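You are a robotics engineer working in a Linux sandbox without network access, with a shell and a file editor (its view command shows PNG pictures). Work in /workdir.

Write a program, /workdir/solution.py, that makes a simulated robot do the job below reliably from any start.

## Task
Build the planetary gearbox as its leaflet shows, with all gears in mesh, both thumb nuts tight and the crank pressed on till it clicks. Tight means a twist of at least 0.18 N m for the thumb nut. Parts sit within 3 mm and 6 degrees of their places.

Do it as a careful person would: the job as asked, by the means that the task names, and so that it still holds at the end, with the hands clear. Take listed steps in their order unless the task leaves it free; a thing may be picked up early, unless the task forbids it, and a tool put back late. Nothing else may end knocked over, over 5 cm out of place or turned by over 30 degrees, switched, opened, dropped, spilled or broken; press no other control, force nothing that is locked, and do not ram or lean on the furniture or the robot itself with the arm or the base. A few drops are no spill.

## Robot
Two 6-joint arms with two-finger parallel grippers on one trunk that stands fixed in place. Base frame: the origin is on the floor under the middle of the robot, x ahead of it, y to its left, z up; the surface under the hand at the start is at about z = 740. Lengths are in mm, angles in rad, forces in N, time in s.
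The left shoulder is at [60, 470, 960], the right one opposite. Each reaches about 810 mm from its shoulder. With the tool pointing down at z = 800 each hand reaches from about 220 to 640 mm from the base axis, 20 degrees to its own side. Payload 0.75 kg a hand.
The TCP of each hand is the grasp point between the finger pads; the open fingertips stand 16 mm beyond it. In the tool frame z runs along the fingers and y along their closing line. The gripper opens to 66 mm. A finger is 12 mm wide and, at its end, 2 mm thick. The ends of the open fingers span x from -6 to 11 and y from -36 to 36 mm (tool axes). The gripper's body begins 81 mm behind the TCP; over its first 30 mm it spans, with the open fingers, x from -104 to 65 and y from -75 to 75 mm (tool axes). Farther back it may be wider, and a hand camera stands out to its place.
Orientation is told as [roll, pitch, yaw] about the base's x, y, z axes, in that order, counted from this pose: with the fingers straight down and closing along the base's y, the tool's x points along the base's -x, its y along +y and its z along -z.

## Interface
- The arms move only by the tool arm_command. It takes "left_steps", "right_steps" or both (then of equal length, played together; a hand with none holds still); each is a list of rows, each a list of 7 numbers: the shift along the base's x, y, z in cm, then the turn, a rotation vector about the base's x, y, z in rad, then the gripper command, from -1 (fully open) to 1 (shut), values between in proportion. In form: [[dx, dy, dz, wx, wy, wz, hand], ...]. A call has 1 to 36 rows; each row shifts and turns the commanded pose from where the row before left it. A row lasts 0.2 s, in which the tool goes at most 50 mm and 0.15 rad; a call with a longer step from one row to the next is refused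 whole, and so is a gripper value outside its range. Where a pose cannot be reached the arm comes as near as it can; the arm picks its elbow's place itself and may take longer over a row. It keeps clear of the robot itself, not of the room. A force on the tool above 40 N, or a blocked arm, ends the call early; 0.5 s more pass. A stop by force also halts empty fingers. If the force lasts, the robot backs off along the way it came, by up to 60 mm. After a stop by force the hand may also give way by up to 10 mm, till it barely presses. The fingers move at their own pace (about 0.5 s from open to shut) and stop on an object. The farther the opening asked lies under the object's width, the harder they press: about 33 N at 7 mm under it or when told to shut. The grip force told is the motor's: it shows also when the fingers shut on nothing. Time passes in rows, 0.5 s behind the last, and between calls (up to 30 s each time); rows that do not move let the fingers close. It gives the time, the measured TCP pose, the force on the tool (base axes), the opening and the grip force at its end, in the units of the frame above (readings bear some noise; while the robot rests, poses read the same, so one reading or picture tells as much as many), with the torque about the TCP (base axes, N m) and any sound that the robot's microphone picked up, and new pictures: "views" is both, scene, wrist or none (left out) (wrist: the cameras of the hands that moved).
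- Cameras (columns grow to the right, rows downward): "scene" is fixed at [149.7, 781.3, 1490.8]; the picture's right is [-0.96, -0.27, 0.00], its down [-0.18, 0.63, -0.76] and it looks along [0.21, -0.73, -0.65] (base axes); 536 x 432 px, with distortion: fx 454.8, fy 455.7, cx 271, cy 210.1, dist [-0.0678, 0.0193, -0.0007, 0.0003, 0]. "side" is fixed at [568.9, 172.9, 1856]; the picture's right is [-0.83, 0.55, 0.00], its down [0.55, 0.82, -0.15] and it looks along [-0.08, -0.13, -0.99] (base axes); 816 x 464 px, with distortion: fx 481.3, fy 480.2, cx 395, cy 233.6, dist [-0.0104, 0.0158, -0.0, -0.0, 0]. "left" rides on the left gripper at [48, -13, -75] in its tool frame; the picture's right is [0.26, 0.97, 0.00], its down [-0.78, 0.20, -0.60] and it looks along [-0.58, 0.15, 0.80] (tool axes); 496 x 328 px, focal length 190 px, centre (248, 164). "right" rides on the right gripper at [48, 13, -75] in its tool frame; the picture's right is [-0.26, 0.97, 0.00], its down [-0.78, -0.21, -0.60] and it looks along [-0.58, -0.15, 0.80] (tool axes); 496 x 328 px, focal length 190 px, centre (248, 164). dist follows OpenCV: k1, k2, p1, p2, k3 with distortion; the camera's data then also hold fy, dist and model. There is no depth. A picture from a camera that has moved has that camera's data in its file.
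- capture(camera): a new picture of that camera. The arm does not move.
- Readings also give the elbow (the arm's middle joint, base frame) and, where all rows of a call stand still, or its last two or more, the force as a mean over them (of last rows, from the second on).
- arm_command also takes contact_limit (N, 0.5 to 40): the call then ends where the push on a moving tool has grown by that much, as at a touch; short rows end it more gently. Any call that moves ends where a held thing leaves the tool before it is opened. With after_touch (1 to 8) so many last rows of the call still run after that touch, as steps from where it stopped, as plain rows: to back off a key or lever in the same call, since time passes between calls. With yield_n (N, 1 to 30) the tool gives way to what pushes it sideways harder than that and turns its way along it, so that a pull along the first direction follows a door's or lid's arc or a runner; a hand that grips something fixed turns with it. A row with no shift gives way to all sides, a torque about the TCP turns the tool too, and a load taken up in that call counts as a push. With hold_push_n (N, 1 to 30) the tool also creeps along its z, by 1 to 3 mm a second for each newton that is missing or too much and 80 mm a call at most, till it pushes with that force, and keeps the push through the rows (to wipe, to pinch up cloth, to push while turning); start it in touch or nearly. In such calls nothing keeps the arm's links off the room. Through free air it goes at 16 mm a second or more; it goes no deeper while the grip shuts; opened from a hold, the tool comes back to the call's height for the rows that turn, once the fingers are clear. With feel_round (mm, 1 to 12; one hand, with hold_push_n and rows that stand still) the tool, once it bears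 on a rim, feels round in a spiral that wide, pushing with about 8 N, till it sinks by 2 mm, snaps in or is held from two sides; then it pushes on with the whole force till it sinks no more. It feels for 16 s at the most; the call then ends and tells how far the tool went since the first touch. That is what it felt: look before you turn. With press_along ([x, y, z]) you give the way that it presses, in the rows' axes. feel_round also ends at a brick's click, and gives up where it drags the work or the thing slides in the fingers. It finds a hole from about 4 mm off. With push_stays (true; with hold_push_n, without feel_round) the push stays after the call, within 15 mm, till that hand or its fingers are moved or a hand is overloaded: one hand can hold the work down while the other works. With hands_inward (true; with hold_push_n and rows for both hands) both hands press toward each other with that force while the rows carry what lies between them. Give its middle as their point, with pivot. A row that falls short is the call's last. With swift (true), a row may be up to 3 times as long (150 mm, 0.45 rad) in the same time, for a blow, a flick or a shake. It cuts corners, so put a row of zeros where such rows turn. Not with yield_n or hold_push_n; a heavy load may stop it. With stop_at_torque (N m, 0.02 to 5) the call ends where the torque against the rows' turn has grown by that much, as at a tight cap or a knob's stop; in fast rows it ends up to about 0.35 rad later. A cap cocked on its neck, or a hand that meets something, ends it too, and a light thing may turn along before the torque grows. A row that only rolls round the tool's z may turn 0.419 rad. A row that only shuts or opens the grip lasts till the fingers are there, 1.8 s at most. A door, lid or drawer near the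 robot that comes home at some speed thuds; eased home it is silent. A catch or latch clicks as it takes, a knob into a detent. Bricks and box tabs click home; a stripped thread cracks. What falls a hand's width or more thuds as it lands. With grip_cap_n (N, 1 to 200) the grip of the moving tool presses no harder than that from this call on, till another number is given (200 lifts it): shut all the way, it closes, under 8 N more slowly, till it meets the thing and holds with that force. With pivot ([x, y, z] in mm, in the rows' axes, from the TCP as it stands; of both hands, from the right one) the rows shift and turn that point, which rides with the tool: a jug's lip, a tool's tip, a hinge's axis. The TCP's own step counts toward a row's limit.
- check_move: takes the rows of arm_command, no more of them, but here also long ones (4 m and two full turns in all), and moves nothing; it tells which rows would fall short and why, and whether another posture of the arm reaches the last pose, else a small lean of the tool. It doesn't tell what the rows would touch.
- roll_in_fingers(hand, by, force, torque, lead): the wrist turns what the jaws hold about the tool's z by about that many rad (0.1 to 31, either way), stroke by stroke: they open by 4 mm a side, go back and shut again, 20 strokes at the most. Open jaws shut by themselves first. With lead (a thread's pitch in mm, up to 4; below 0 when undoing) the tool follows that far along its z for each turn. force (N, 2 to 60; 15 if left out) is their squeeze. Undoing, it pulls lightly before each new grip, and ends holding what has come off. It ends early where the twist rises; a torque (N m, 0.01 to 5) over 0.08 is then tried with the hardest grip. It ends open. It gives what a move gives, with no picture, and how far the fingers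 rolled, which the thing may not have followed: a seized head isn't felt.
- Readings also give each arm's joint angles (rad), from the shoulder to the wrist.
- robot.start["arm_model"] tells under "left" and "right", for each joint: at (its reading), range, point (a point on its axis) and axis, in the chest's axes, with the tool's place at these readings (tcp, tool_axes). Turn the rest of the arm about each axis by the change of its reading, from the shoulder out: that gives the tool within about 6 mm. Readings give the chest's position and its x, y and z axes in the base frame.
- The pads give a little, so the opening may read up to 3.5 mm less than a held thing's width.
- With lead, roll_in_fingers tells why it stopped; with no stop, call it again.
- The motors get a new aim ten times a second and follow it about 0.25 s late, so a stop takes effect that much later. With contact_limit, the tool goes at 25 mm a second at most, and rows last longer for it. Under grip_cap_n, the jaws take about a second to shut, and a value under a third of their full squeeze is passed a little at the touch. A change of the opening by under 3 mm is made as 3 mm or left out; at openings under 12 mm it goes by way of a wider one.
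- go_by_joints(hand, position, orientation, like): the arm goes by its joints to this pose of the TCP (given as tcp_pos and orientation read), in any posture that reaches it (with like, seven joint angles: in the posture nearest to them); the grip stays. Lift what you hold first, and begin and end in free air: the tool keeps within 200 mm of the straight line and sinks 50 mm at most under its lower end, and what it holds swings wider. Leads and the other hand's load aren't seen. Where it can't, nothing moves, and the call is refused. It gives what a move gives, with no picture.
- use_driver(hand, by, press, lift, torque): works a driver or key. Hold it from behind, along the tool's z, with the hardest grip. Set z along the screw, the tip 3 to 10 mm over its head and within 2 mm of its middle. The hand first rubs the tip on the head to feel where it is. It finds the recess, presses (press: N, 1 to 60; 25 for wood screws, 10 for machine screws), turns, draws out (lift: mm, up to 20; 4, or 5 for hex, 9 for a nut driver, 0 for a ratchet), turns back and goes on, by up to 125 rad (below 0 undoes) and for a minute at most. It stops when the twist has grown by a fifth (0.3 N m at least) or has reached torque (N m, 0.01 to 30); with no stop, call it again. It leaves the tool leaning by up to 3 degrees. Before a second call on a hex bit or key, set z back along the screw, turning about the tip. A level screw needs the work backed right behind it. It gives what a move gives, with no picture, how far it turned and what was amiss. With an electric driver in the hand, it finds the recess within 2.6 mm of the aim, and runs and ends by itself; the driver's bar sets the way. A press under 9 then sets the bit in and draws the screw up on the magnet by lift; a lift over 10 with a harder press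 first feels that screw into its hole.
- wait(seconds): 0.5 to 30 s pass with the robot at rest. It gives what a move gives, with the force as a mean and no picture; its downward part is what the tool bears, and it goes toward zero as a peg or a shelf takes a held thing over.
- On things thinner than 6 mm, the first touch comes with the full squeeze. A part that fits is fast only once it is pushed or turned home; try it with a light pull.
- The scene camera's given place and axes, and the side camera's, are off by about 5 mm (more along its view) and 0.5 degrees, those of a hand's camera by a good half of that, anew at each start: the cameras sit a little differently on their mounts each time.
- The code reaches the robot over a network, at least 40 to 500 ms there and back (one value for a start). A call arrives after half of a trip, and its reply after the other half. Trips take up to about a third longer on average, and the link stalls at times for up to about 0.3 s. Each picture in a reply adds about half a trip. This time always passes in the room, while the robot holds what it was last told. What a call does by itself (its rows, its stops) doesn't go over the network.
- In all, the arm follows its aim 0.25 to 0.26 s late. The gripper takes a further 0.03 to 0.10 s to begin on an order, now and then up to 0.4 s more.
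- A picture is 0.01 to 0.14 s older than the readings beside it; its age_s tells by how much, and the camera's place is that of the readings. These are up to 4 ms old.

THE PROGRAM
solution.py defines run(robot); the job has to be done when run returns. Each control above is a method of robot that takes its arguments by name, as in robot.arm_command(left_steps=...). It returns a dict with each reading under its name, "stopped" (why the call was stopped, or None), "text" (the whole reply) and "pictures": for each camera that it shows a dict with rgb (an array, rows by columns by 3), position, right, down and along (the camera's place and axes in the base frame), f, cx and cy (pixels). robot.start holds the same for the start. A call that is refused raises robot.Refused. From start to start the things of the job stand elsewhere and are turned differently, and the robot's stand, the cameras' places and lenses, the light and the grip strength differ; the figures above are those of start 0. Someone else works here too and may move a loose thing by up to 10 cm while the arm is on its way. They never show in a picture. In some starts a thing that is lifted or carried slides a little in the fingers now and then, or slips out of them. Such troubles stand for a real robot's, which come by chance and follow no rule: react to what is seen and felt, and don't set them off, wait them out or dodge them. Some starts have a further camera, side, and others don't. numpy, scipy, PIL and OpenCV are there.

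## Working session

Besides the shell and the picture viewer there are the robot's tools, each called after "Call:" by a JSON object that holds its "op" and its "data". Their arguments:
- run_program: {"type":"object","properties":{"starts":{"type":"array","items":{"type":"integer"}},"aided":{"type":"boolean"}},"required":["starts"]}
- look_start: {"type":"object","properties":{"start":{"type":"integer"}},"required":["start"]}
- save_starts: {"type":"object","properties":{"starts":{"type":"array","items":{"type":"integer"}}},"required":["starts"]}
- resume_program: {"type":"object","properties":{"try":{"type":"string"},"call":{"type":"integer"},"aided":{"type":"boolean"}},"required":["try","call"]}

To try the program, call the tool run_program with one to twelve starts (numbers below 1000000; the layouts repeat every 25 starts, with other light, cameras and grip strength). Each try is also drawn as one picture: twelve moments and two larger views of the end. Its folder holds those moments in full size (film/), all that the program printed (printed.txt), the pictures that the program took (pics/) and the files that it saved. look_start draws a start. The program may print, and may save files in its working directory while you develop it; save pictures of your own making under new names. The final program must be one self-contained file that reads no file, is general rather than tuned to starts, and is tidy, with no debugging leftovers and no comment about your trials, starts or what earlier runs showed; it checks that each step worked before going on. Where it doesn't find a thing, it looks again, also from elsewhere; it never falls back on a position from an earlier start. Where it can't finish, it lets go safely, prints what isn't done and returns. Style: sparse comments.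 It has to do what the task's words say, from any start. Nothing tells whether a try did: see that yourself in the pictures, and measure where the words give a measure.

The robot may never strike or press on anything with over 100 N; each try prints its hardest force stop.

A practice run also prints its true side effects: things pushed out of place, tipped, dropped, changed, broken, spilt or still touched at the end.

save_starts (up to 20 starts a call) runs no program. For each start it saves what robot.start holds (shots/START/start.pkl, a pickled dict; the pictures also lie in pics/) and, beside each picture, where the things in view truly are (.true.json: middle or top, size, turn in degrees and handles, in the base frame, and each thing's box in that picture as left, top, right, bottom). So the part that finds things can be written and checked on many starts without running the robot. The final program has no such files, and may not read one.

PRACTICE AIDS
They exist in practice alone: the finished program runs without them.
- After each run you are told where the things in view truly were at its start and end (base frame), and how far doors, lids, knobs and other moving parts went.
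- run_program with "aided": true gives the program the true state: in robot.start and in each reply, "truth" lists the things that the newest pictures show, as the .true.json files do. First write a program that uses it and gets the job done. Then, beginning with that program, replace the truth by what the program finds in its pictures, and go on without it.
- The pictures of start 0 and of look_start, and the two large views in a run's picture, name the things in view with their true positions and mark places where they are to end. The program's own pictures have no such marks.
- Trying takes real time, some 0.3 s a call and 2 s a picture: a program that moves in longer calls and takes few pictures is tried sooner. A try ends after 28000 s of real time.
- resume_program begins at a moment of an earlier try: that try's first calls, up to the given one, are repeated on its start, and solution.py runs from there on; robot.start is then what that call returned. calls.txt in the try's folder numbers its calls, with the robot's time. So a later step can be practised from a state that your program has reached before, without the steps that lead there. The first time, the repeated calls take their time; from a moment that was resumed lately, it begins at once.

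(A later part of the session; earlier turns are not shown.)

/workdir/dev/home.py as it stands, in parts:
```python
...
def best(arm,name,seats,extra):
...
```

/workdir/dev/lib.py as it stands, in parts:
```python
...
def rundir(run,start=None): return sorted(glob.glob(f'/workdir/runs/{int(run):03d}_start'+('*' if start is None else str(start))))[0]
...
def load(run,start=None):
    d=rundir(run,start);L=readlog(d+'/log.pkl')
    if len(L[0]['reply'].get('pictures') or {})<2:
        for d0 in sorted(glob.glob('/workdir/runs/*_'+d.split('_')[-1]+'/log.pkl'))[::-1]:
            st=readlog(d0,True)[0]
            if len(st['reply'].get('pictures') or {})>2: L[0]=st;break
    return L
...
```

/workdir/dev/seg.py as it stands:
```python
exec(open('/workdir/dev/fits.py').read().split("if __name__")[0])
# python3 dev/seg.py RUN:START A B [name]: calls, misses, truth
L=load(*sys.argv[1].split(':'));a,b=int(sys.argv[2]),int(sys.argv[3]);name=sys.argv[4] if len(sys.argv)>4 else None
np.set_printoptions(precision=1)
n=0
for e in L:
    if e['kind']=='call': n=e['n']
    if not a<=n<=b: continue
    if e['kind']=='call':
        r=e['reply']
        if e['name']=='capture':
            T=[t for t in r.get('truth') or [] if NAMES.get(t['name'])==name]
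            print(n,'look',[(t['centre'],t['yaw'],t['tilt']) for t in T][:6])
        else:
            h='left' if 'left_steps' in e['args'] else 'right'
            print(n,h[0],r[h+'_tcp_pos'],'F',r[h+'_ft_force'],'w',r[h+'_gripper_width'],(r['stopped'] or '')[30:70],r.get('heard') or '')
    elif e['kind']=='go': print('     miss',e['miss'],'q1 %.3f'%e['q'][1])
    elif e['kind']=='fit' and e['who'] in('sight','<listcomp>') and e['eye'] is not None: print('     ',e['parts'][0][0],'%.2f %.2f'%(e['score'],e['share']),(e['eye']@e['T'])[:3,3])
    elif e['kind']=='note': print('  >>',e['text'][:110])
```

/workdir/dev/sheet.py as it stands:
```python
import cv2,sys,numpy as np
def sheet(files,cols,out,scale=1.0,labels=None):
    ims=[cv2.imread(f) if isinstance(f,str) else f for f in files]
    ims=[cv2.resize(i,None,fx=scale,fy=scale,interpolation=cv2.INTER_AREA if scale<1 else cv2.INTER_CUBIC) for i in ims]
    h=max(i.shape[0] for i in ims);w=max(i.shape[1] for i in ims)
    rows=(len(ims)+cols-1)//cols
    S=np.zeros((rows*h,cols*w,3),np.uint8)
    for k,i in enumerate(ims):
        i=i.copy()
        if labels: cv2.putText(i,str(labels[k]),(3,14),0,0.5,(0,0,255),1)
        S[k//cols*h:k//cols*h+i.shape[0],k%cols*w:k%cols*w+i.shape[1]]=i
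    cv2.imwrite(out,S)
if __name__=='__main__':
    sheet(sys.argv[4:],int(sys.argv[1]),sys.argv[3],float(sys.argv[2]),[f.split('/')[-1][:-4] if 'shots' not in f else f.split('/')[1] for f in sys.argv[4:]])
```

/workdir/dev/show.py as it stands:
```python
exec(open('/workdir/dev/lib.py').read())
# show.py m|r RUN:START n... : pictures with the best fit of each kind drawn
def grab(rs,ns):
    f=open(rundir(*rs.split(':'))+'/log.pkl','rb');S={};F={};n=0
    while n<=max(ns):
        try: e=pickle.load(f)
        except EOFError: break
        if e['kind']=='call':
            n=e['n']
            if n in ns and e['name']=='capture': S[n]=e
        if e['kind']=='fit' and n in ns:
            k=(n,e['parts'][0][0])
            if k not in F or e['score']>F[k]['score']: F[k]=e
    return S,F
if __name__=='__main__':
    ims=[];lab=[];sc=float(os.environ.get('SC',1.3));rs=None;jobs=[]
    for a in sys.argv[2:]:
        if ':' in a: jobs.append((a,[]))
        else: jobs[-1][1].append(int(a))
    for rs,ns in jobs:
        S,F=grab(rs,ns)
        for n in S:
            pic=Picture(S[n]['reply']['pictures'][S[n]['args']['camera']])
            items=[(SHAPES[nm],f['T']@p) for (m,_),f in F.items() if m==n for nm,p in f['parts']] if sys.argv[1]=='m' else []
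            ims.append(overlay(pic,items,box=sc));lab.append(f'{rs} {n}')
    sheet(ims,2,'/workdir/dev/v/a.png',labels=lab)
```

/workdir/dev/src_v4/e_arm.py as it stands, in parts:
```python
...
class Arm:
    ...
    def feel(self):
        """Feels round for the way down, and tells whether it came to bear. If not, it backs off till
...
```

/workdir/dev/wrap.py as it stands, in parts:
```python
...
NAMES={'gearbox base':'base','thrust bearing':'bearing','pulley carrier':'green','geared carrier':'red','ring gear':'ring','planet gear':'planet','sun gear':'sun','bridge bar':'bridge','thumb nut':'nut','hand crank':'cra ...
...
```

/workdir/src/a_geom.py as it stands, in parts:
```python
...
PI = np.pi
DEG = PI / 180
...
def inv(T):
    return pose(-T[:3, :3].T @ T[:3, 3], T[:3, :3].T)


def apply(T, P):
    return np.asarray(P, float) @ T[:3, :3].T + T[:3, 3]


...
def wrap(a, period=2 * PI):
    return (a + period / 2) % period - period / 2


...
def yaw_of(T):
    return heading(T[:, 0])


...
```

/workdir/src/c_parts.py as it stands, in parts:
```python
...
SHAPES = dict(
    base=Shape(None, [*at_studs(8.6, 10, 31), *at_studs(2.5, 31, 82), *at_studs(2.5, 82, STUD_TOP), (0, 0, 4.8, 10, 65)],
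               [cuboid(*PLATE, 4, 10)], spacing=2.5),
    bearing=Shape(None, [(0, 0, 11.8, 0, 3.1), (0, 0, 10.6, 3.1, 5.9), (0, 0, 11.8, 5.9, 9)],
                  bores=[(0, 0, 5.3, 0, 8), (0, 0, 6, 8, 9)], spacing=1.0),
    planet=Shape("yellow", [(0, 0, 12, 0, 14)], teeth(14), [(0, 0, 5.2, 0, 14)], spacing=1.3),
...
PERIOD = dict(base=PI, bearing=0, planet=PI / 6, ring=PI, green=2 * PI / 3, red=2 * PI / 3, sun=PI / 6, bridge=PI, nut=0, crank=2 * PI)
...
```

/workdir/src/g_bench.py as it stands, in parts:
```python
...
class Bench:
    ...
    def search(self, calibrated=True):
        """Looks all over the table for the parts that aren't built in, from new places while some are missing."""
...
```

```bash
cd /workdir && cat runs/035_start6/notes.txt | cut -c1-170 | awk -F'[][]' '$2>=660 && $2<=800'; python3 dev/seg.py 35:6 690 756 nut | cut -c1-200 | grep -v "^     miss"
```

```text
[667] lower bridge short 0.0 miss [-0.5 -0. ] F [0.  1.1 4.9]
[667] inserted bridge [ 0.5 -0.3 -0. ]
[671] stands bridge 0.2 [344.0, 4.0, 815.0] yaw -158.0 tilt 0 z [811.0, 819.0]
[671] STEP 15 the nut
[683] pick nut left lean 0 at [394.8 148.9 740.1] w 24.9 cost 1.0
[704] lower nut short 3.4 miss [-0.5  0.6] F [ 1.7 -2.4  8.3]
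[705] feel ['the left tool went since the first touch: [-3.6, 10.8, -0.4]'] True
[706] STOP stopped in row 1 (left hand): the force on the tool changed by as much as was asked; the commanded pose now lies on the row's line
[708] slid nut [-0.9  0.3  3.4] [ -1.5 -13.9  -0.1]
[735] lower nut short -10.9 miss [ 17.7 -23.1] F [ 3.9 -3.4 -2. ]
[735] inserted nut [-6.4 28.5 -5. ]
[739] stands nut -1.5 [404.0, 45.0, 826.0] yaw 93.0 tilt 0 z [819.0, 833.0]
[739] STEP 16 tightening a nut
[753] TROUBLE the nut wasn't gripped
[796] search 17 []
690 l [404.3, 35.9, 855.6] F [5.3, -5.5, -1.3] w 24.8  
691 l [404.7, 34.5, 858.4] F [1.0, 0.3, -3.3] w 24.8  
692 l [405.1, 34.3, 858.4] F [6.8, -9.3, -1.4] w 24.8  
693 l [405.6, 35.0, 857.7] F [6.7, -9.0, -2.3] w 24.8  
694 l [403.5, 35.4, 857.7] F [7.6, -8.0, -1.0] w 24.8  
695 look [([542.0, 425.0, 747.0], -100.0, 0), ([400.0, 29.0, 845.0], 83.0, 1)]
696 l [403.8, 35.1, 857.7] F [5.8, -7.5, -0.8] w 24.8  
697 l [403.8, 35.2, 857.9] F [5.1, -6.7, -1.7] w 24.8  
698 l [405.1, 35.3, 857.6] F [0.3, -1.8, -0.3] w 24.8  
699 l [405.4, 34.6, 860.2] F [-5.0, 7.6, -0.7] w 24.8  
700 l [404.6, 35.8, 856.7] F [7.4, -8.7, -1.3] w 24.8  
701 l [404.9, 35.0, 859.4] F [-5.4, 7.3, -1.2] w 24.8  
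702 look [([542.0, 425.0, 747.0], -100.0, 0), ([401.0, 28.0, 846.0], 83.0, 1)]
703 l [404.8, 34.6, 853.9] F [-0.3, -1.0, 1.7] w 24.8  
704 l [405.0, 34.2, 850.6] F [1.7, -2.4, 8.3] w 24.8  
  >> [704] lower nut short 3.4 miss [-0.5  0.6] F [ 1.7 -2.4  8.3]
705 l [400.8, 45.8, 844.5] F [11.1, -4.4, 3.4] w 24.8  
  >> [705] feel ['the left tool went since the first touch: [-3.6, 10.8, -0.4]'] True
706 l [400.6, 45.7, 844.5] F [-0.7, 1.6, -0.5] w 24.8 the force on the tool changed by as much 
  >> [706] STOP stopped in row 1 (left hand): the force on the tool changed by as much as was asked; the commanded 
707 l [403.4, 36.8, 875.5] F [-5.1, 6.9, -1.5] w 25.2  
708 look [([542.0, 425.0, 747.0], -100.0, 0), ([400.0, 31.0, 862.0], 86.0, 11)]
  >> [708] slid nut [-0.9  0.3  3.4] [ -1.5 -13.9  -0.1]
709 l [405.6, 54.4, 860.1] F [2.2, -3.4, -1.1] w 25.2  
710 l [402.3, 55.2, 859.2] F [-1.7, 2.0, -1.1] w 25.2  
711 l [405.0, 54.8, 867.9] F [-2.1, 2.3, 0.3] w 25.2  
712 l [404.5, 52.8, 867.4] F [-0.5, 2.6, 1.1] w 25.2  
713 l [403.3, 55.3, 862.0] F [-2.2, 1.4, 1.5] w 25.2  
714 l [404.2, 54.2, 861.3] F [0.2, -0.3, 0.3] w 25.2  
715 look [([542.0, 425.0, 747.0], -100.0, 0), ([401.0, 47.0, 847.0], 89.0, 5)]
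716 l [404.4, 54.3, 854.0] F [-0.9, 0.8, 1.8] w 25.2  
717 l [405.7, 53.9, 856.3] F [1.3, -2.4, -3.5] w 24.8  
718 l [404.9, 52.5, 865.6] F [-1.0, 1.4, -1.5] w 24.8  
719 l [405.8, 53.3, 853.5] F [0.8, -2.2, 0.1] w 24.8  
720 l [403.4, 55.4, 845.4] F [3.4, -4.0, -2.1] w 24.8  
721 l [404.8, 53.7, 859.5] F [-2.3, 2.6, 0.5] w 24.8  
722 look [([542.0, 425.0, 747.0], -100.0, 0), ([399.0, 50.0, 844.0], 90.0, 4)]
723 l [405.8, 53.5, 852.6] F [1.3, -2.4, 0.2] w 24.8  
724 l [403.8, 54.2, 847.2] F [3.0, -3.4, -3.0] w 24.8  
725 l [404.5, 54.9, 847.7] F [3.2, -4.2, -1.7] w 24.8  
726 l [404.4, 54.4, 856.3] F [-1.5, 1.5, -0.2] w 24.8  
727 l [403.5, 55.6, 848.7] F [6.2, -5.7, -1.8] w 24.8  
728 l [404.0, 54.4, 848.5] F [4.0, -5.1, -3.2] w 24.8  
729 look [([542.0, 425.0, 747.0], -100.0, 0), ([397.0, 53.0, 833.0], 91.0, 5)]
730 l [404.1, 54.6, 848.9] F [5.6, -5.5, -2.4] w 24.8  
731 l [401.3, 58.1, 847.1] F [1.6, -2.0, -2.5] w 24.8  
732 l [401.9, 57.4, 848.4] F [1.2, -1.5, -2.2] w 24.8  
733 l [402.2, 56.5, 849.9] F [8.9, -9.8, 0.1] w 24.8  
734 l [400.2, 58.9, 851.4] F [8.3, -10.3, -0.9] w 24.8  
735 l [402.3, 58.6, 838.6] F [3.9, -3.4, -2.0] w 24.6  
  >> [735] lower nut short -10.9 miss [ 17.7 -23.1] F [ 3.9 -3.4 -2. ]
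  >> [735] inserted nut [-6.4 28.5 -5. ]
736 l [408.7, 50.6, 853.6] F [-3.6, 1.8, 1.1] w 24.6  
737 l [406.8, 52.7, 839.7] F [3.7, -4.4, -2.5] w 29.7  
738 l [404.9, 56.6, 881.7] F [3.9, -4.8, -2.5] w 29.7  
739 look [([542.0, 425.0, 747.0], -100.0, 0), ([404.0, 45.0, 826.0], 93.0, 0)]
  >> [739] stands nut -1.5 [404.0, 45.0, 826.0] yaw 93.0 tilt 0 z [819.0, 833.0]
  >> [739] STEP 16 tightening a nut
740 l [420.9, 32.9, 868.4] F [6.3, -6.8, -0.4] w 38.6  
741 look [([542.0, 425.0, 747.0], -100.0, 0), ([404.0, 45.0, 826.0], 93.0, 0)]
742 l [420.3, 38.2, 845.1] F [5.3, -6.7, -1.9] w 38.6  
743 look [([542.0, 425.0, 747.0], -100.0, 0), ([404.0, 45.0, 826.0], 95.0, 0)]
744 l [417.6, 38.1, 842.9] F [0.5, 0.2, 2.2] w 38.6  
745 l [418.2, 39.2, 841.4] F [-5.2, 5.8, 0.3] w 38.6  
746 l [416.1, 39.7, 839.9] F [4.9, -6.6, -2.2] w 38.6  
747 l [415.1, 38.6, 839.8] F [-1.1, 2.1, 1.3] w 38.6  
748 l [417.2, 40.2, 840.0] F [-3.7, 4.8, 0.3] w 38.6  
749 l [417.5, 39.4, 843.9] F [-4.6, 4.7, -2.1] w 38.6  
750 l [417.0, 38.5, 843.8] F [0.2, 0.1, -0.8] w 4.9  
751 l [417.0, 38.5, 843.8] F [-2.0, 1.7, -2.4] w 4.9  
752 l [417.0, 38.4, 844.0] F [-1.5, 1.5, -0.7] w 38.9  
753 l [417.2, 38.2, 889.0] F [0.8, -1.2, -3.3] w 38.9  
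  >> [753] TROUBLE the nut wasn't gripped
754 l [356.6, 12.9, 977.3] F [-4.9, 9.4, -2.3] w 65.9  
755 look [([542.0, 425.0, 747.0], -100.0, 0), ([406.0, 47.0, 826.0], 96.0, 0)]
756 l [254.7, 437.6, 929.9] F [4.2, -1.1, 0.7] w 65.9  
```

```bash
cd /workdir && python3 - <<'E'
exec(open('/workdir/dev/lib.py').read())
np.set_printoptions(precision=1)
L=load('35','6');n=0
for e in L:
    if e['kind']=='call': n=e['n']
    if not 683<=n<=756: continue
    if e['kind']=='call' and e['name']=='capture':
        print(n,[(NAMES[t['name']],t['centre'],t['yaw'],t['tilt']) for t in e['reply']['truth'] if NAMES.get(t['name']) in ('base','nut') and t['centre'][1]<200]);best={}
    if e['kind']=='fit':
        W=e['eye']@e['T']@(e['parts'][0][1])
        if e['score']>best.get(e['who'],0):
            best[e['who']]=e['score'];print('    ',e['who'],e['parts'][0][0],'%.2f %.2f'%(e['score'],e['share']),W[:3,3],round(yaw_of(W)/DEG,1))
E
python3 dev/show.py m 35:6 702 708 729 739
```

```text
685 [('base', [343.0, 5.0, 786.0], 22.0, 0), ('nut', [399.0, 27.0, 866.0], 84.0, 1)]
     check_hold nut 0.75 0.73 [407.4  25.7 857.9] -6.9
     <genexpr> nut 0.76 0.73 [407.6  25.6 857.4] -6.8
     <genexpr> nut 0.76 0.73 [407.6  25.6 857.4] -6.8
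     <genexpr> nut 0.76 0.73 [407.6  25.6 857.5] -6.9
     match_gearbox base 0.60 0.21 [351.    4.7 740.8] 22.3
688 [('base', [343.0, 5.0, 786.0], 22.0, 0), ('nut', [401.0, 28.0, 854.0], 83.0, 1)]
     check_hold nut 0.76 0.73 [408.9  26.8 845.5] -8.0
     <genexpr> nut 0.76 0.73 [409.1  26.6 845. ] -7.8
     <genexpr> nut 0.77 0.73 [409.1  26.7 845. ] -7.8
     match_gearbox base 0.61 0.17 [350.9   4.8 740.7] 22.2
695 [('base', [343.0, 5.0, 786.0], 22.0, 0), ('nut', [400.0, 29.0, 845.0], 83.0, 1)]
     check_hold nut 0.76 0.74 [407.9  28.3 836.2] -7.8
     <genexpr> nut 0.76 0.73 [408.   28.2 835.9] -7.7
     <genexpr> nut 0.76 0.74 [408.   28.2 835.9] -7.8
     <genexpr> nut 0.77 0.74 [408.   28.2 835.9] -7.7
     match_gearbox base 0.64 0.16 [351.    4.8 740.5] 22.3
702 [('base', [343.0, 5.0, 786.0], 22.0, 0), ('nut', [401.0, 28.0, 846.0], 83.0, 1)]
     check_hold nut 0.75 0.73 [409.3  27.5 838.6] -7.8
     <genexpr> nut 0.75 0.72 [409.4  27.5 838.2] -7.7
     <genexpr> nut 0.75 0.73 [409.4  27.5 838.2] -7.7
     match_gearbox base 0.63 0.16 [351.1   4.7 741. ] 22.3
708 [('base', [357.0, 7.0, 786.0], 25.0, 0), ('nut', [400.0, 31.0, 862.0], 86.0, 11)]
     check_hold nut 0.50 0.74 [407.8  29.9 854.2] -7.8
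     <genexpr> nut 0.73 0.80 [409.4  27.7 853.2] -7.2
     <genexpr> nut 0.73 0.79 [409.4  27.7 853.1] -7.2
     <genexpr> nut 0.74 0.79 [409.4  27.8 853.2] -7.2
     match_gearbox base 0.22 0.19 [352.8   4.7 740. ] 21.4
     match_gearbox base 0.27 0.19 [354.7   4.1 745.5] 22.6
     match_gearbox base 0.31 0.20 [353.4  -2.2 738.9] 24.5
     match_gearbox base 0.59 0.21 [363.8   6.5 741.1] 24.4
715 [('base', [357.0, 7.0, 786.0], 25.0, 0), ('nut', [401.0, 47.0, 847.0], 89.0, 5)]
     check_hold nut 0.72 0.79 [405.9  50.1 837. ] -4.6
     <genexpr> nut 0.73 0.80 [406.1  50.  836.9] -4.4
     <genexpr> nut 0.73 0.80 [406.   50.1 837.1] -4.3
     <genexpr> nut 0.74 0.79 [406.1  50.1 836.8] -4.3
     match_gearbox base 0.39 0.27 [361.5  10.5 740.7] 25.5
     match_gearbox base 0.52 0.26 [360.7  10.9 739.7] 24.6
722 [('base', [357.0, 7.0, 786.0], 25.0, 0), ('nut', [399.0, 50.0, 844.0], 90.0, 4)]
     check_hold nut 0.76 0.78 [406.1  49.7 835.4] -6.2
     <genexpr> nut 0.77 0.79 [406.2  49.5 835.4] -6.1
     <genexpr> nut 0.77 0.79 [406.2  49.5 835.4] -6.1
     <genexpr> nut 0.77 0.79 [406.2  49.6 835.4] -6.0
     <genexpr> nut 0.77 0.79 [406.3  49.6 835.3] -5.9
     match_gearbox base 0.22 0.24 [359.    7.1 736.1] 23.1
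     match_gearbox base 0.28 0.26 [360.9   7.5 737.9] 22.6
     match_gearbox base 0.55 0.28 [363.4   6.7 740.1] 24.7
729 [('base', [357.0, 7.0, 786.0], 25.0, 0), ('nut', [397.0, 53.0, 833.0], 91.0, 5)]
     check_hold nut 0.73 0.78 [405.4  50.8 824.7] -4.7
     <genexpr> nut 0.74 0.78 [405.4  50.8 825. ] -4.8
     <genexpr> nut 0.74 0.78 [405.5  50.8 824.8] -4.8
     <genexpr> nut 0.74 0.78 [405.4  50.8 825. ] -4.8
     <genexpr> nut 0.74 0.78 [405.4  50.8 825. ] -4.7
     match_gearbox base 0.58 0.23 [365.1   5.4 740.4] 24.7
739 [('base', [357.0, 7.0, 786.0], 25.0, 0), ('nut', [404.0, 45.0, 826.0], 93.0, 0)]
     match_gearbox base 0.55 0.29 [364.8   5.3 740.4] 24.7
     standing_off nut 0.27 0.91 [420.   29.9 818. ] -10.4
     standing_off nut 0.28 0.96 [420.1  30.2 819.4] 1.8
741 [('base', [357.0, 7.0, 786.0], 25.0, 0), ('nut', [404.0, 45.0, 826.0], 93.0, 0)]
     match_gearbox base 0.54 0.17 [364.1   6.1 740.2] 24.6
743 [('base', [357.0, 7.0, 786.0], 25.0, 0), ('nut', [404.0, 45.0, 826.0], 95.0, 0)]
     match_gearbox base 0.56 0.33 [365.    5.6 740.2] 24.6
755 [('base', [357.0, 7.0, 786.0], 24.0, 0), ('nut', [406.0, 47.0, 826.0], 96.0, 0)]
     match_gearbox base 0.66 0.39 [364.2   6.5 740.6] 24.2
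```

View /workdir/dev/v/a.png

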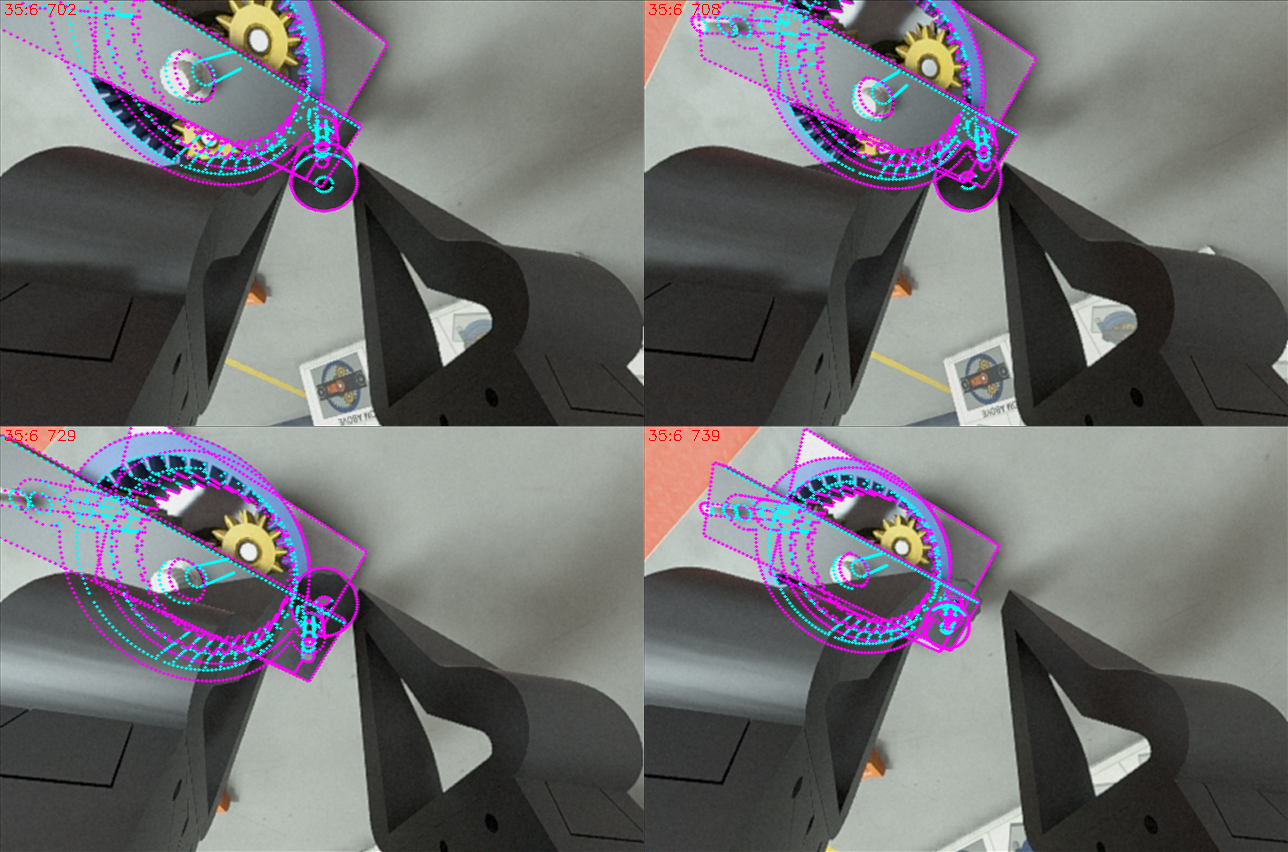

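```bash
cd /workdir && for d in runs/032_* runs/035_*; do echo "== $d"; grep -E "lower|feel|slid|TROUBLE|inserted|stands|heard|left the tool" $d/notes.txt | grep -v "lower None" | python3 -c "
import sys,re
out=[];cur=[]
for l in sys.stdin:
    n=re.match(r'\[(\d+)\]',l).group(1);l=l.split('] ',1)[1].strip()
    w=l.split()
    if w[0]=='lower': cur.append(f'{w[1]}@{n} s{w[3]}')
    elif w[0]=='feel':
        m=re.search(r'touch: \[(.*?)\]',l);cur.append('feel('+(m.group(1) if m else '')+')'+('X' if l.endswith('True') else ''))
    elif w[0]=='slid': cur.append('slid'+l.split(w[1])[1].replace(' ',',').replace(',,',',').replace('[,','['))
    elif w[0]=='TROUBLE': cur.append('!'+l[8:40])
    elif w[0]=='STOP' and 'left the tool' in l: cur.append('LEFT')
    elif w[0]=='heard': cur.append(w[1])
    elif w[0]=='stands':
        cur.append('st'+w[2])
        if len(cur)>2 or 'nut' in cur[0]: out.append(' '.join(cur))
        cur=[]
print('\n'.join(o[:330] for o in out+[' '.join(cur)]))
"; done
```

```text
== runs/032_start4
bridge@62 s0.7 sun@80 s-1.5 bearing@143 s-0.4 st4.1
green@163 s-0.3 green@198 s-0.5 st-0.5
slid,[1.,0.3,1.5],[0.6,1.9,4.,] ring@440 s0.9 st0.5
planet@503 s0.1 planet@549 s6.8 feel(0.8, -1.8, -11.2) st-0.3
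planet@569 s1.0 planet@610 s3.5 st-0.9
nut@703 s-0.7 st3.7
nut@954 s-4.0 st4.5
crank@1109 s-0.6 crank@1146 s-0.3 st0.5
snap
== runs/032_start5
bridge@66 s-0.0 bearing@83 s0.3 bearing@148 s0.0 st3.5
planet@290 s7.9 feel(-0.9, 4.5, -12.2) st-1.0
planet@311 s0.7 planet@346 s7.8 feel(-0.5, -0.8, -12.4) st-1.3
planet@448 s1.3 planet@483 s0.9 st-1.5
planet@505 s-0.1 planet@537 s-3.0 st-0.4
planet@556 s1.7 planet@589 s3.9 feel(-0.9, 4.0, -9.0) st-0.7
sun@623 s12.0 feel(-3.0, 2.1, -13.1) st-2.1
nut@696 s-1.3 st3.9
nut@850 s-1.5 nut@888 s-1.6 st4.5
crank@1050 s-0.3 crank@1069 s0.5 crank@1100 s-0.8 st0.3
snap
== runs/032_start6
!the bridge isn't where it was planet@107 s1.0 !the bridge isn't where it was !the bridge isn't where it was !the bridge isn't where it was !the bridge isn't where it was !the bridge isn't where it was
== runs/032_start7
bridge@63 s0.5 bearing@126 s-0.0 st3.4
planet@265 s6.4 feel(0.5, -1.9, -10.6) st-0.1
red@323 s-0.8 red@354 s-0.7 st-1.1
ring@388 s37.2 feel(2.7, 1.2, -5.7) slid,[-0.5,-0.2,-1.,],[-0.5,-4.3,2.8] ring@413 s0.8 st0.4
planet@509 s0.7 planet@537 s6.5 feel(0.0, -1.5, -11.5) st0.3
nut@642 s-2.3 st5.4
nut@793 s-1.1 nut@819 s-1.1 st5.3
crank@983 s1.2 crank@1020 s-0.4 st0.5
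snap
== runs/032_start8
!the red isn't where it was bridge@106 s0.7 red@123 s-0.0 planet@140 s0.0 crank@157 s-0.3 bearing@205 s53.9 feel(-1.3, -0.7, -53.5) st0.8
green@222 s-0.4 green@261 s-0.1 st0.2
planet@409 s8.0 feel(-1.4, 0.1, -12.4) st-2.4
ring@495 s13.7 feel(-2.2, -2.9, -1.7)X ring@516 s0.9 st0.5
planet@569 s0.6 planet@599 s3.6 st-1.3
planet@615 s0.6 planet@649 s8.5 feel(-2.3, -4.0, -13.4) st-0.1
bridge@717 s20.8 feel(-1.9, 1.7, -13.1) slid,[-0.6,0.3,-0.6],[0.5,-5.7,-0.2] bridge@735 s0.1 st-0.0
nut@764 s-1.2 st4.2
nut@918 s-1.6 st4.1
crank@1065 s2.6 crank@1100 s-0.5 st0.6
snap
== runs/032_start9
bridge@62 s0.9 slid,[-1.4,-0.2,-3.6],[1.2,-0.3,0.2] bearing@126 s2.8 st2.8
red@322 s0.7 red@354 s-0.5 st0.0
ring@382 s38.3 feel(-0.5, 0.7, -37.3) st0.3
planet@478 s0.7 planet@519 s-3.3 st-1.6
!the sun isn't where it was sun@595 s11.6 feel(-0.9, -2.1, -13.6) st-1.0
nut@666 s5.5 feel(-0.6, -0.2, -6.3) st5.2
nut@817 s-0.3 nut@854 s-1.5 st3.2
crank@1026 s0.4 crank@1043 s0.6 crank@1072 s0.1 st0.6
snap
== runs/035_start10
bridge@62 s0.5 slid,[-0.2,-0.4,-0.8],[0.7,3.9,-1.,] crank@86 s0.1 LEFT !the left arm was stopped on its  slid,[-2.7,-0.4,1.9],[1.1,-1.1,-3.6] ring@157 s0.6 bearing@197 s0.2 bearing@224 s53.2 feel(-0.2, -0.1, -53.4) st3.5
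green@253 s44.2 feel(-1.0, -1.1, -43.9) st0.1
red@463 s26.6 feel(-0.5, -0.4, -9.4) red@491 s0.5 st-1.1
LEFT !the left arm was stopped on its  ring@587 s-0.4 st0.1
planet@609 s-1.1 planet@644 s-2.4 st-2.3
planet@663 s0.2 planet@703 s-2.7 st-1.5
planet@726 s0.4 planet@762 s-0.9 st-1.2
sun@795 s11.5 feel(-2.0, -3.8, -5.4) sun@813 s11.5 feel(-1.4, -2.7, -13.3) st-1.5
nut@879 s-0.9 st4.0
nut@1048 s-1.5 st3.4
crank@1207 s1.1 crank@1235 s-1.3 st0.0
snap
== runs/035_start11
crank@61 s-0.1 bridge@81 s-0.5 planet@99 s0.3 bearing@170 s-0.6 st3.5
green@196 s43.9 feel(0.3, -0.5, -44.3) st-0.7
ring@225 s58.2 feel(0.1, 0.0, -12.7) slid,[-0.2,0.1,-0.5],[-0.4,-1.2,3.2] ring@248 s-0.2 st0.3
planet@321 s4.1 feel(-0.1, -0.7, -8.5) !the base isn't where it was !the base isn't where it was thud !the base isn't where it was !the base isn't where it was !the base isn't where it was !the base isn't where it was
== runs/035_start12
bridge@64 s0.2 planet@84 s0.2 red@101 s-0.7 bearing@174 s0.1 st1.4
!the green wasn't gripped !the green wasn't gripped green@349 s-1.2 st-1.1
slid,[-0.7,0.4,-0.5],[-0.4,0.2,2.3] ring@388 s0.3 st0.1
planet@454 s5.8 feel(-3.4, -1.1, -12.5) st-0.8
LEFT !the left arm was stopped on its  red@589 s-0.6 st-0.4
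LEFT !the left arm was stopped on its  slid,[-1.9,0.1,-6.1],[3.1,2.4,1.7] ring@719 s1.2 st0.3
planet@820 s1.6 planet@862 s4.5 feel(-0.6, -1.2, -11.1) st-0.6
sun@901 s12.2 feel(-1.8, 0.1, -13.4) st-0.4
!the bridge wasn't gripped bridge@991 s20.3 feel(-0.3, -0.2, -9.8) slid,[-0.8,0.2,-0.6],[-0.2,-6.5,0.5] bridge@1014 s0.1 st0.5
nut@1045 s3.7 feel(-0.5, 0.8, -5.6) st4.5
nut@1221 s-1.7 st4.8
crank@1384 s1.1 crank@1416 s0.3 st1.4
snap
== runs/035_start13
bridge@60 s120.1 thud bearing@136 s-0.4 st5.2
green@154 s0.1 green@188 s0.2 st0.2
!the ring wasn't gripped !the right arm was stopped on its !the ring isn't where it was !the ring wasn't gripped !the base isn't where it was !the base isn't where it was
== runs/035_start14
bridge@65 s-0.8 red@82 s-0.5 bearing@139 s53.0 feel(0.8, 1.1, -53.3) st3.9
green@171 s46.6 feel(-0.9, -1.8, -46.9) st-0.8
!the planet isn't where it was planet@291 s-3.7 st-1.3
planet@534 s3.5 feel(0.9, -2.3, -13.2) st-0.8
planet@550 s0.1 planet@582 s-1.7 st-0.1
sun@618 s11.6 feel(-1.6, -2.8, -13.7) st-2.8
bridge@657 s15.8 feel(0.4, -0.1, -5.4) slid,[1.6,0.1,0.3],[0.1,9.1,0.1] bridge@672 s19.9 feel(0.2, -0.4, -13.9) bridge@693 s20.3 feel(-2.3, -4.0, -20.9) st-0.0
nut@735 s-0.8 st4.2
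nut@900 s-2.2 st3.6
crank@1061 s-0.6 crank@1101 s-1.4 st-0.1
snap
== runs/035_start22
bridge@66 s-0.4 ring@87 s0.5 !the bearing isn't where it was bearing@247 s-1.2 st4.3
green@277 s43.5 feel(-0.9, -1.1, -44.4) st-1.1
planet@351 s5.9 feel(0.9, -0.4, -11.0) st-1.3
planet@426 s9.0 feel(-1.8, -4.2, -13.5) st-1.1
slid,[-3.6,-0.4,-1.6],[0.,-1.,,0.2] planet@573 s-1.0 planet@609 s6.9 feel(-1.6, -4.9, -12.5) st-0.5
planet@632 s0.1 planet@669 s-4.2 st-0.8
sun@694 s0.3 sun@721 s7.0 feel(-1.1, -1.3, -8.1) st-3.0
bridge@758 s20.0 feel(-1.0, -3.1, -7.4) slid,[1.,-0.3,-0.4],[-0.5,9.3,-0.3] bridge@782 s1.7 st-0.0
nut@828 s-0.6 st4.7
nut@1013 s-1.5 st3.8
crank@1190 s-0.8 crank@1223 s-0.4 st0.9
snap
== runs/035_start24
bridge@64 s-0.9 planet@82 s0.0 planet@101 s0.2 bearing@118 s-0.0 bearing@196 s-0.3 st1.0
green@217 s-0.6 green@261 s18.2 feel(-3.5, 0.2, 0.0)X green@284 s-0.3 st-0.5
slid,[-0.1,0.2,-0.,],[-0.5,0.8,2.1] ring@326 s51.5 feel(3.4, -0.4, -48.6) st-0.2
planet@363 s5.9 feel(0.9, -5.1, 0.2)X planet@394 s-2.2 st-1.3
planet@445 s7.7 feel(-1.5, 0.1, 0.0)X planet@475 s7.3 feel(-0.3, -1.4, -0.1)X planet@506 s7.3 feel(-0.9, 2.3, -0.2)X planet@537 s5.7 feel(-1.6, -4.3, -0.2)X !the planet doesn't go in planet@544 s-0.3 planet@624 s2.8 feel(-0.7, -3.3, -0.4)X planet@641 s7.0 feel(-0.6, -0.7, -0.1)X planet@668 s7.1 feel(-0.6, -1.9, -0.1)X planet@696
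planet@1045 s4.7 feel(6.3, -0.5, -0.1)X planet@1065 s4.4 feel(5.3, -1.0, 0.0)X planet@1086 s3.9 st5.6
slid,[3.6,-0.1,3.3],[-0.2,-22.1,-9.2] planet@1115 s2.5 st21.2
slid,[2.,-0.2,0.1],[3.8,-31.3,,5.7] slid,[0.1,0.2,0.9],[1.,-12.5,,1.8] !the base isn't where it was planet@1151 s68.5 !the left arm was stopped on its  !the planet wasn't gripped !the planet wasn't gripped !the planet isn't where it was !the planet isn't where it was
== runs/035_start6
bridge@65 s-0.3 planet@85 s0.2 bearing@128 s0.7 bearing@176 s0.1 st3.0
red@381 s-0.2 red@420 s-0.4 st-0.6
slid,[-0.,-0.1,-0.1],[0.4,-0.1,-2.3] ring@463 s39.0 feel(-1.0, 0.4, -39.7) st0.5
planet@559 s0.8 planet@598 s8.9 feel(-0.2, 4.1, -13.1) st1.2
nut@704 s3.4 feel(-3.6, 10.8, -0.4)X slid,[-0.9,0.3,3.4],[-1.5,-13.9,-0.1] nut@735 s-10.9 st-1.5
!the nut wasn't gripped !the nut wasn't gripped !the nut wasn't gripped !the nut wasn't gripped !the nut wasn't gripped !the nut wasn't gripped
```

```bash
cd /workdir && cat dev/lib.py | head -70; cat > dev/rel.py <<'E'
exec(open('/workdir/dev/lib.py').read())
np.set_printoptions(precision=1)
# rel.py part RUN:START...: estimated and true offset of the held part on the base at the last look before lowering
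name=sys.argv[1]
for rs in sys.argv[2:]:
    f=open(rundir(*rs.split(':'))+'/log.pkl','rb');cur=None;last=None
    while True:
        try: e=pickle.load(f)
        except EOFError: break
        if e['kind']=='call' and e['name']=='capture':
            cur=dict(n=e['n'],truth=e['reply'].get('truth') or [],hold=[],base=[],cam=e['args']['camera'])
        elif e['kind']=='fit' and cur and e['parts'][0][0]==name and e['who'] in('check_hold','<genexpr>') and e['spread'][0]>=1: cur['hold'].append(e)
        elif e['kind']=='fit' and cur and e['parts'][0][0]=='base': cur['base'].append(e)
        elif e['kind']=='note' and f'lower {name}' in e['text'] and cur and cur['hold'] and cur['base']:
            h=cur['hold'][0];s=max(cur['hold'][1:],key=lambda e:e['score']);b=max(cur['base'],key=lambda e:e['score'])
            u=s if s['score']>max(h['score']+.1,.4) else h
            P=u['T']@u['parts'][0][1];D=inv(b['T'])@P;C=u['mount']@P
            tb=[t for t in cur['truth'] if NAMES.get(t['name'])=='base'];tp=[t for t in cur['truth'] if NAMES.get(t['name'])==name]
            if not tb or not tp: continue
            tb=tb[0];tp=max(tp,key=lambda t:t['centre'][2])
            Wb=b['eye']@b['T'];Wp=b['eye']@P;mid=(SHAPES[name].low+SHAPES[name].high)/2
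            est=apply(Wp,mid)-Wb[:3,3];tr=np.array(tp['centre'])-[*tb['centre'][:2],740]
            per=PERIOD[name] or 1e-9
            print(rs,cur['n'],cur['cam'][0],'in tool',C[:2,3],'yaw %4.0f'%(wrap(yaw_of(C),PI)/DEG),'sc %.2f/%.2f sh %.2f b %.2f'%(h['score'],s['score'],h['share'],b['score']),'err',est-tr,'yawerr %.1f'%(wrap(yaw_of(Wp)-yaw_of(Wb)-(tp['yaw']-tb['yaw'])*DEG,min(per,PI))/DEG),e['text'].split('short')[1].split('F')[0])
E
python3 dev/rel.py ring 32:4 32:5 32:7 32:8 32:9 35:6 35:10 35:11 35:12 35:14 35:22 35:24
```

```text
import sys,glob,pickle,os,time,json
sys.path.insert(0,'/workdir/dev')
exec(''.join(open(f).read() for f in sorted(glob.glob('/workdir/src/[a-z]_*.py'))))
from sheet import sheet
np.set_printoptions(precision=2,suppress=True,linewidth=200)
_s=open('/workdir/dev/ov.py').read()
exec(_s[_s.index('NAMES='):_s.index('def dark_free')])
def rundir(run,start=None): return sorted(glob.glob(f'/workdir/runs/{int(run):03d}_start'+('*' if start is None else str(start))))[0]
def readlog(path,first=False):
    L=[];f=open(path,'rb')
    while True:
        try: e=pickle.load(f)
        except (EOFError,pickle.UnpicklingError): return L
        if isinstance(e,list): return e
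        L.append(e)
        if first: return L
def load(run,start=None):
    d=rundir(run,start);L=readlog(d+'/log.pkl')
    if len(L[0]['reply'].get('pictures') or {})<2:
        for d0 in sorted(glob.glob('/workdir/runs/*_'+d.split('_')[-1]+'/log.pkl'))[::-1]:
            st=readlog(d0,True)[0]
            if len(st['reply'].get('pictures') or {})>2: L[0]=st;break
    return L
class Fake:
    def __init__(s,start): s.start=start
def replay(L):
    """arms and the pictures they took"""
    st=L[0]['reply'];arms={h:Arm(Fake(st),h) for h in('left','right')}
    for h,a in arms.items(): a.find_mount([st['pictures'][h]])
    pics=[]
    for e in L:
        if e['kind']=='call':
            r=e['reply']
            if 'left_tcp_pos' in r:
                for a in arms.values(): a.take(r)
            for h in arms:
                if h in (r.get('pictures') or {}):
                    p=arms[h].view(r['pictures'][h]);p.truth=r.get('truth');p.n=e['n'];pics.append(p)
    return arms,pics
def masked(pic):
    im=pic.raw[:,:,::-1].astype(np.uint8).copy()
    cs,_=cv2.findContours((pic.free<.5).astype(np.uint8),cv2.RETR_LIST,cv2.CHAIN_APPROX_SIMPLE)
    cv2.drawContours(im,cs,-1,(255,0,255),1);return im
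32:4 233 l in tool [ 1.2 48.9] yaw  -44 sc 0.70/0.71 sh 0.60 b 0.77 err [-0.6 -0.4  0.7] yawerr -0.5  -1.0 miss [ 0.3 -1. ] 
32:4 433 l in tool [ 0.7 48.6] yaw  -41 sc 0.51/0.51 sh 0.60 b 0.53 err [-1.5 -1.   0.5] yawerr -0.2  0.9 miss [-0.4  0.8] 
32:5 212 l in tool [ 3.  48.3] yaw    3 sc 0.64/0.65 sh 0.58 b 0.75 err [-0.6 -0.8  1.4] yawerr 0.3  0.6 miss [0.6 0.6] 
32:5 417 l in tool [  0.3 -48.6] yaw   43 sc 0.50/0.50 sh 0.40 b 0.46 err [-0.7 -0.3  0.5] yawerr 0.2  1.3 miss [0.2 0.7] 
32:7 192 l in tool [ 4.2 48.2] yaw   42 sc 0.69/0.69 sh 0.61 b 0.79 err [-0.4  1.2  1.3] yawerr -0.8  -0.3 miss [0.6 0.5] 
32:7 384 l in tool [ 0.5 48.3] yaw  -23 sc 0.60/0.60 sh 0.57 b 0.68 err [-0.6  1.1 -0.1] yawerr -0.9  37.2 miss [0.2 2.3] 
32:7 405 l in tool [-1.5 48.3] yaw  -22 sc 0.61/0.61 sh 0.57 b 0.72 err [0.7 1.4 0.2] yawerr -1.0  0.8 miss [-0.3  0.8] 
32:8 293 l in tool [ 0.9 48.8] yaw   37 sc 0.69/0.69 sh 0.65 b 0.77 err [0.3 0.9 0.9] yawerr 0.1  1.2 miss [-0.2  0.5] 
32:8 485 l in tool [ 4.3 48.8] yaw  -37 sc 0.58/0.58 sh 0.61 b 0.66 err [0.9 0.1 0.3] yawerr 0.2  13.7 miss [-0.5  0.2] 
32:8 508 l in tool [ 5.6 48.8] yaw  -38 sc 0.54/0.59 sh 0.61 b 0.62 err [ 0.2 -0.   0.4] yawerr -0.8  0.9 miss [-0.5  0.5] 
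32:9 193 l in tool [  1.2 -48.5] yaw  -37 sc 0.72/0.72 sh 0.38 b 0.85 err [-0.7 -0.9  0.6] yawerr 0.3  0.1 miss [-0.  -0.1] 
32:9 380 l in tool [ 1.6 48.4] yaw   37 sc 0.67/0.67 sh 0.63 b 0.69 err [-1.   0.1  0.7] yawerr -0.2  38.3 miss [ 0.4 -0. ] 
35:6 250 l in tool [ 0.8 48.4] yaw   37 sc 0.61/0.62 sh 0.61 b 0.82 err [-0.5  0.7  0.5] yawerr -0.2  1.1 miss [ 0.3 -0.3] 
35:6 456 l in tool [ 4.2 48.3] yaw   42 sc 0.60/0.60 sh 0.62 b 0.70 err [-0.1 -0.1  0.2] yawerr -0.0  39.0 miss [0.  1.2] 
35:10 289 l in tool [  1.3 -48.7] yaw   43 sc 0.66/0.66 sh 0.65 b 0.83 err [0.6 0.3 1.1] yawerr 0.3  0.5 miss [-1.1 -0.1] 
35:11 223 l in tool [ 0.6 48.6] yaw   37 sc 0.72/0.73 sh 0.65 b 0.86 err [-0.6  0.5  0.4] yawerr -0.3  58.2 miss [-0.6 -0. ] 
35:11 237 l in tool [-0.5 48.6] yaw   38 sc 0.73/0.73 sh 0.64 b 0.82 err [-0.5  0.4  0.9] yawerr -0.1  -0.2 miss [-0.8 -0.1] 
35:12 379 l in tool [  4.1 -48.1] yaw   18 sc 0.78/0.78 sh 0.34 b 0.82 err [0.2 0.2 0.1] yawerr -0.0  0.3 miss [-0.3  0.1] 
35:12 711 l in tool [ 0.8 48.5] yaw  -43 sc 0.55/0.55 sh 0.57 b 0.60 err [ 2.3 -0.6  1. ] yawerr -0.5  1.2 miss [-0.5  0.8] 
35:14 197 l in tool [ 1.2 48.4] yaw   37 sc 0.71/0.72 sh 0.63 b 0.85 err [-0.   0.7  1.3] yawerr -0.2  1.1 miss [-0.2 -0.6] 
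35:14 446 l in tool [ 1.  48.4] yaw  -43 sc 0.65/0.65 sh 0.58 b 0.73 err [ 0.6 -0.5  0.1] yawerr -0.4  0.5 miss [-0.2  0.5] 
35:22 311 l in tool [  1.6 -48.5] yaw  -17 sc 0.79/0.79 sh 0.37 b 0.83 err [-0.6  0.4  0.2] yawerr -0.3  -0.2 miss [0.2 0.7] 
35:22 505 l in tool [ 1.3 48.5] yaw   -4 sc 0.67/0.67 sh 0.57 b 0.71 err [ 0.1 -0.4 -0.7] yawerr -0.4  1.3 miss [-0.6  0.6] 
35:24 318 l in tool [  5.5 -48.2] yaw   37 sc 0.44/0.71 sh 0.38 b 0.79 err [0.9 0.9 0.4] yawerr -0.3  51.5 miss [-1.4  1.7] 
```

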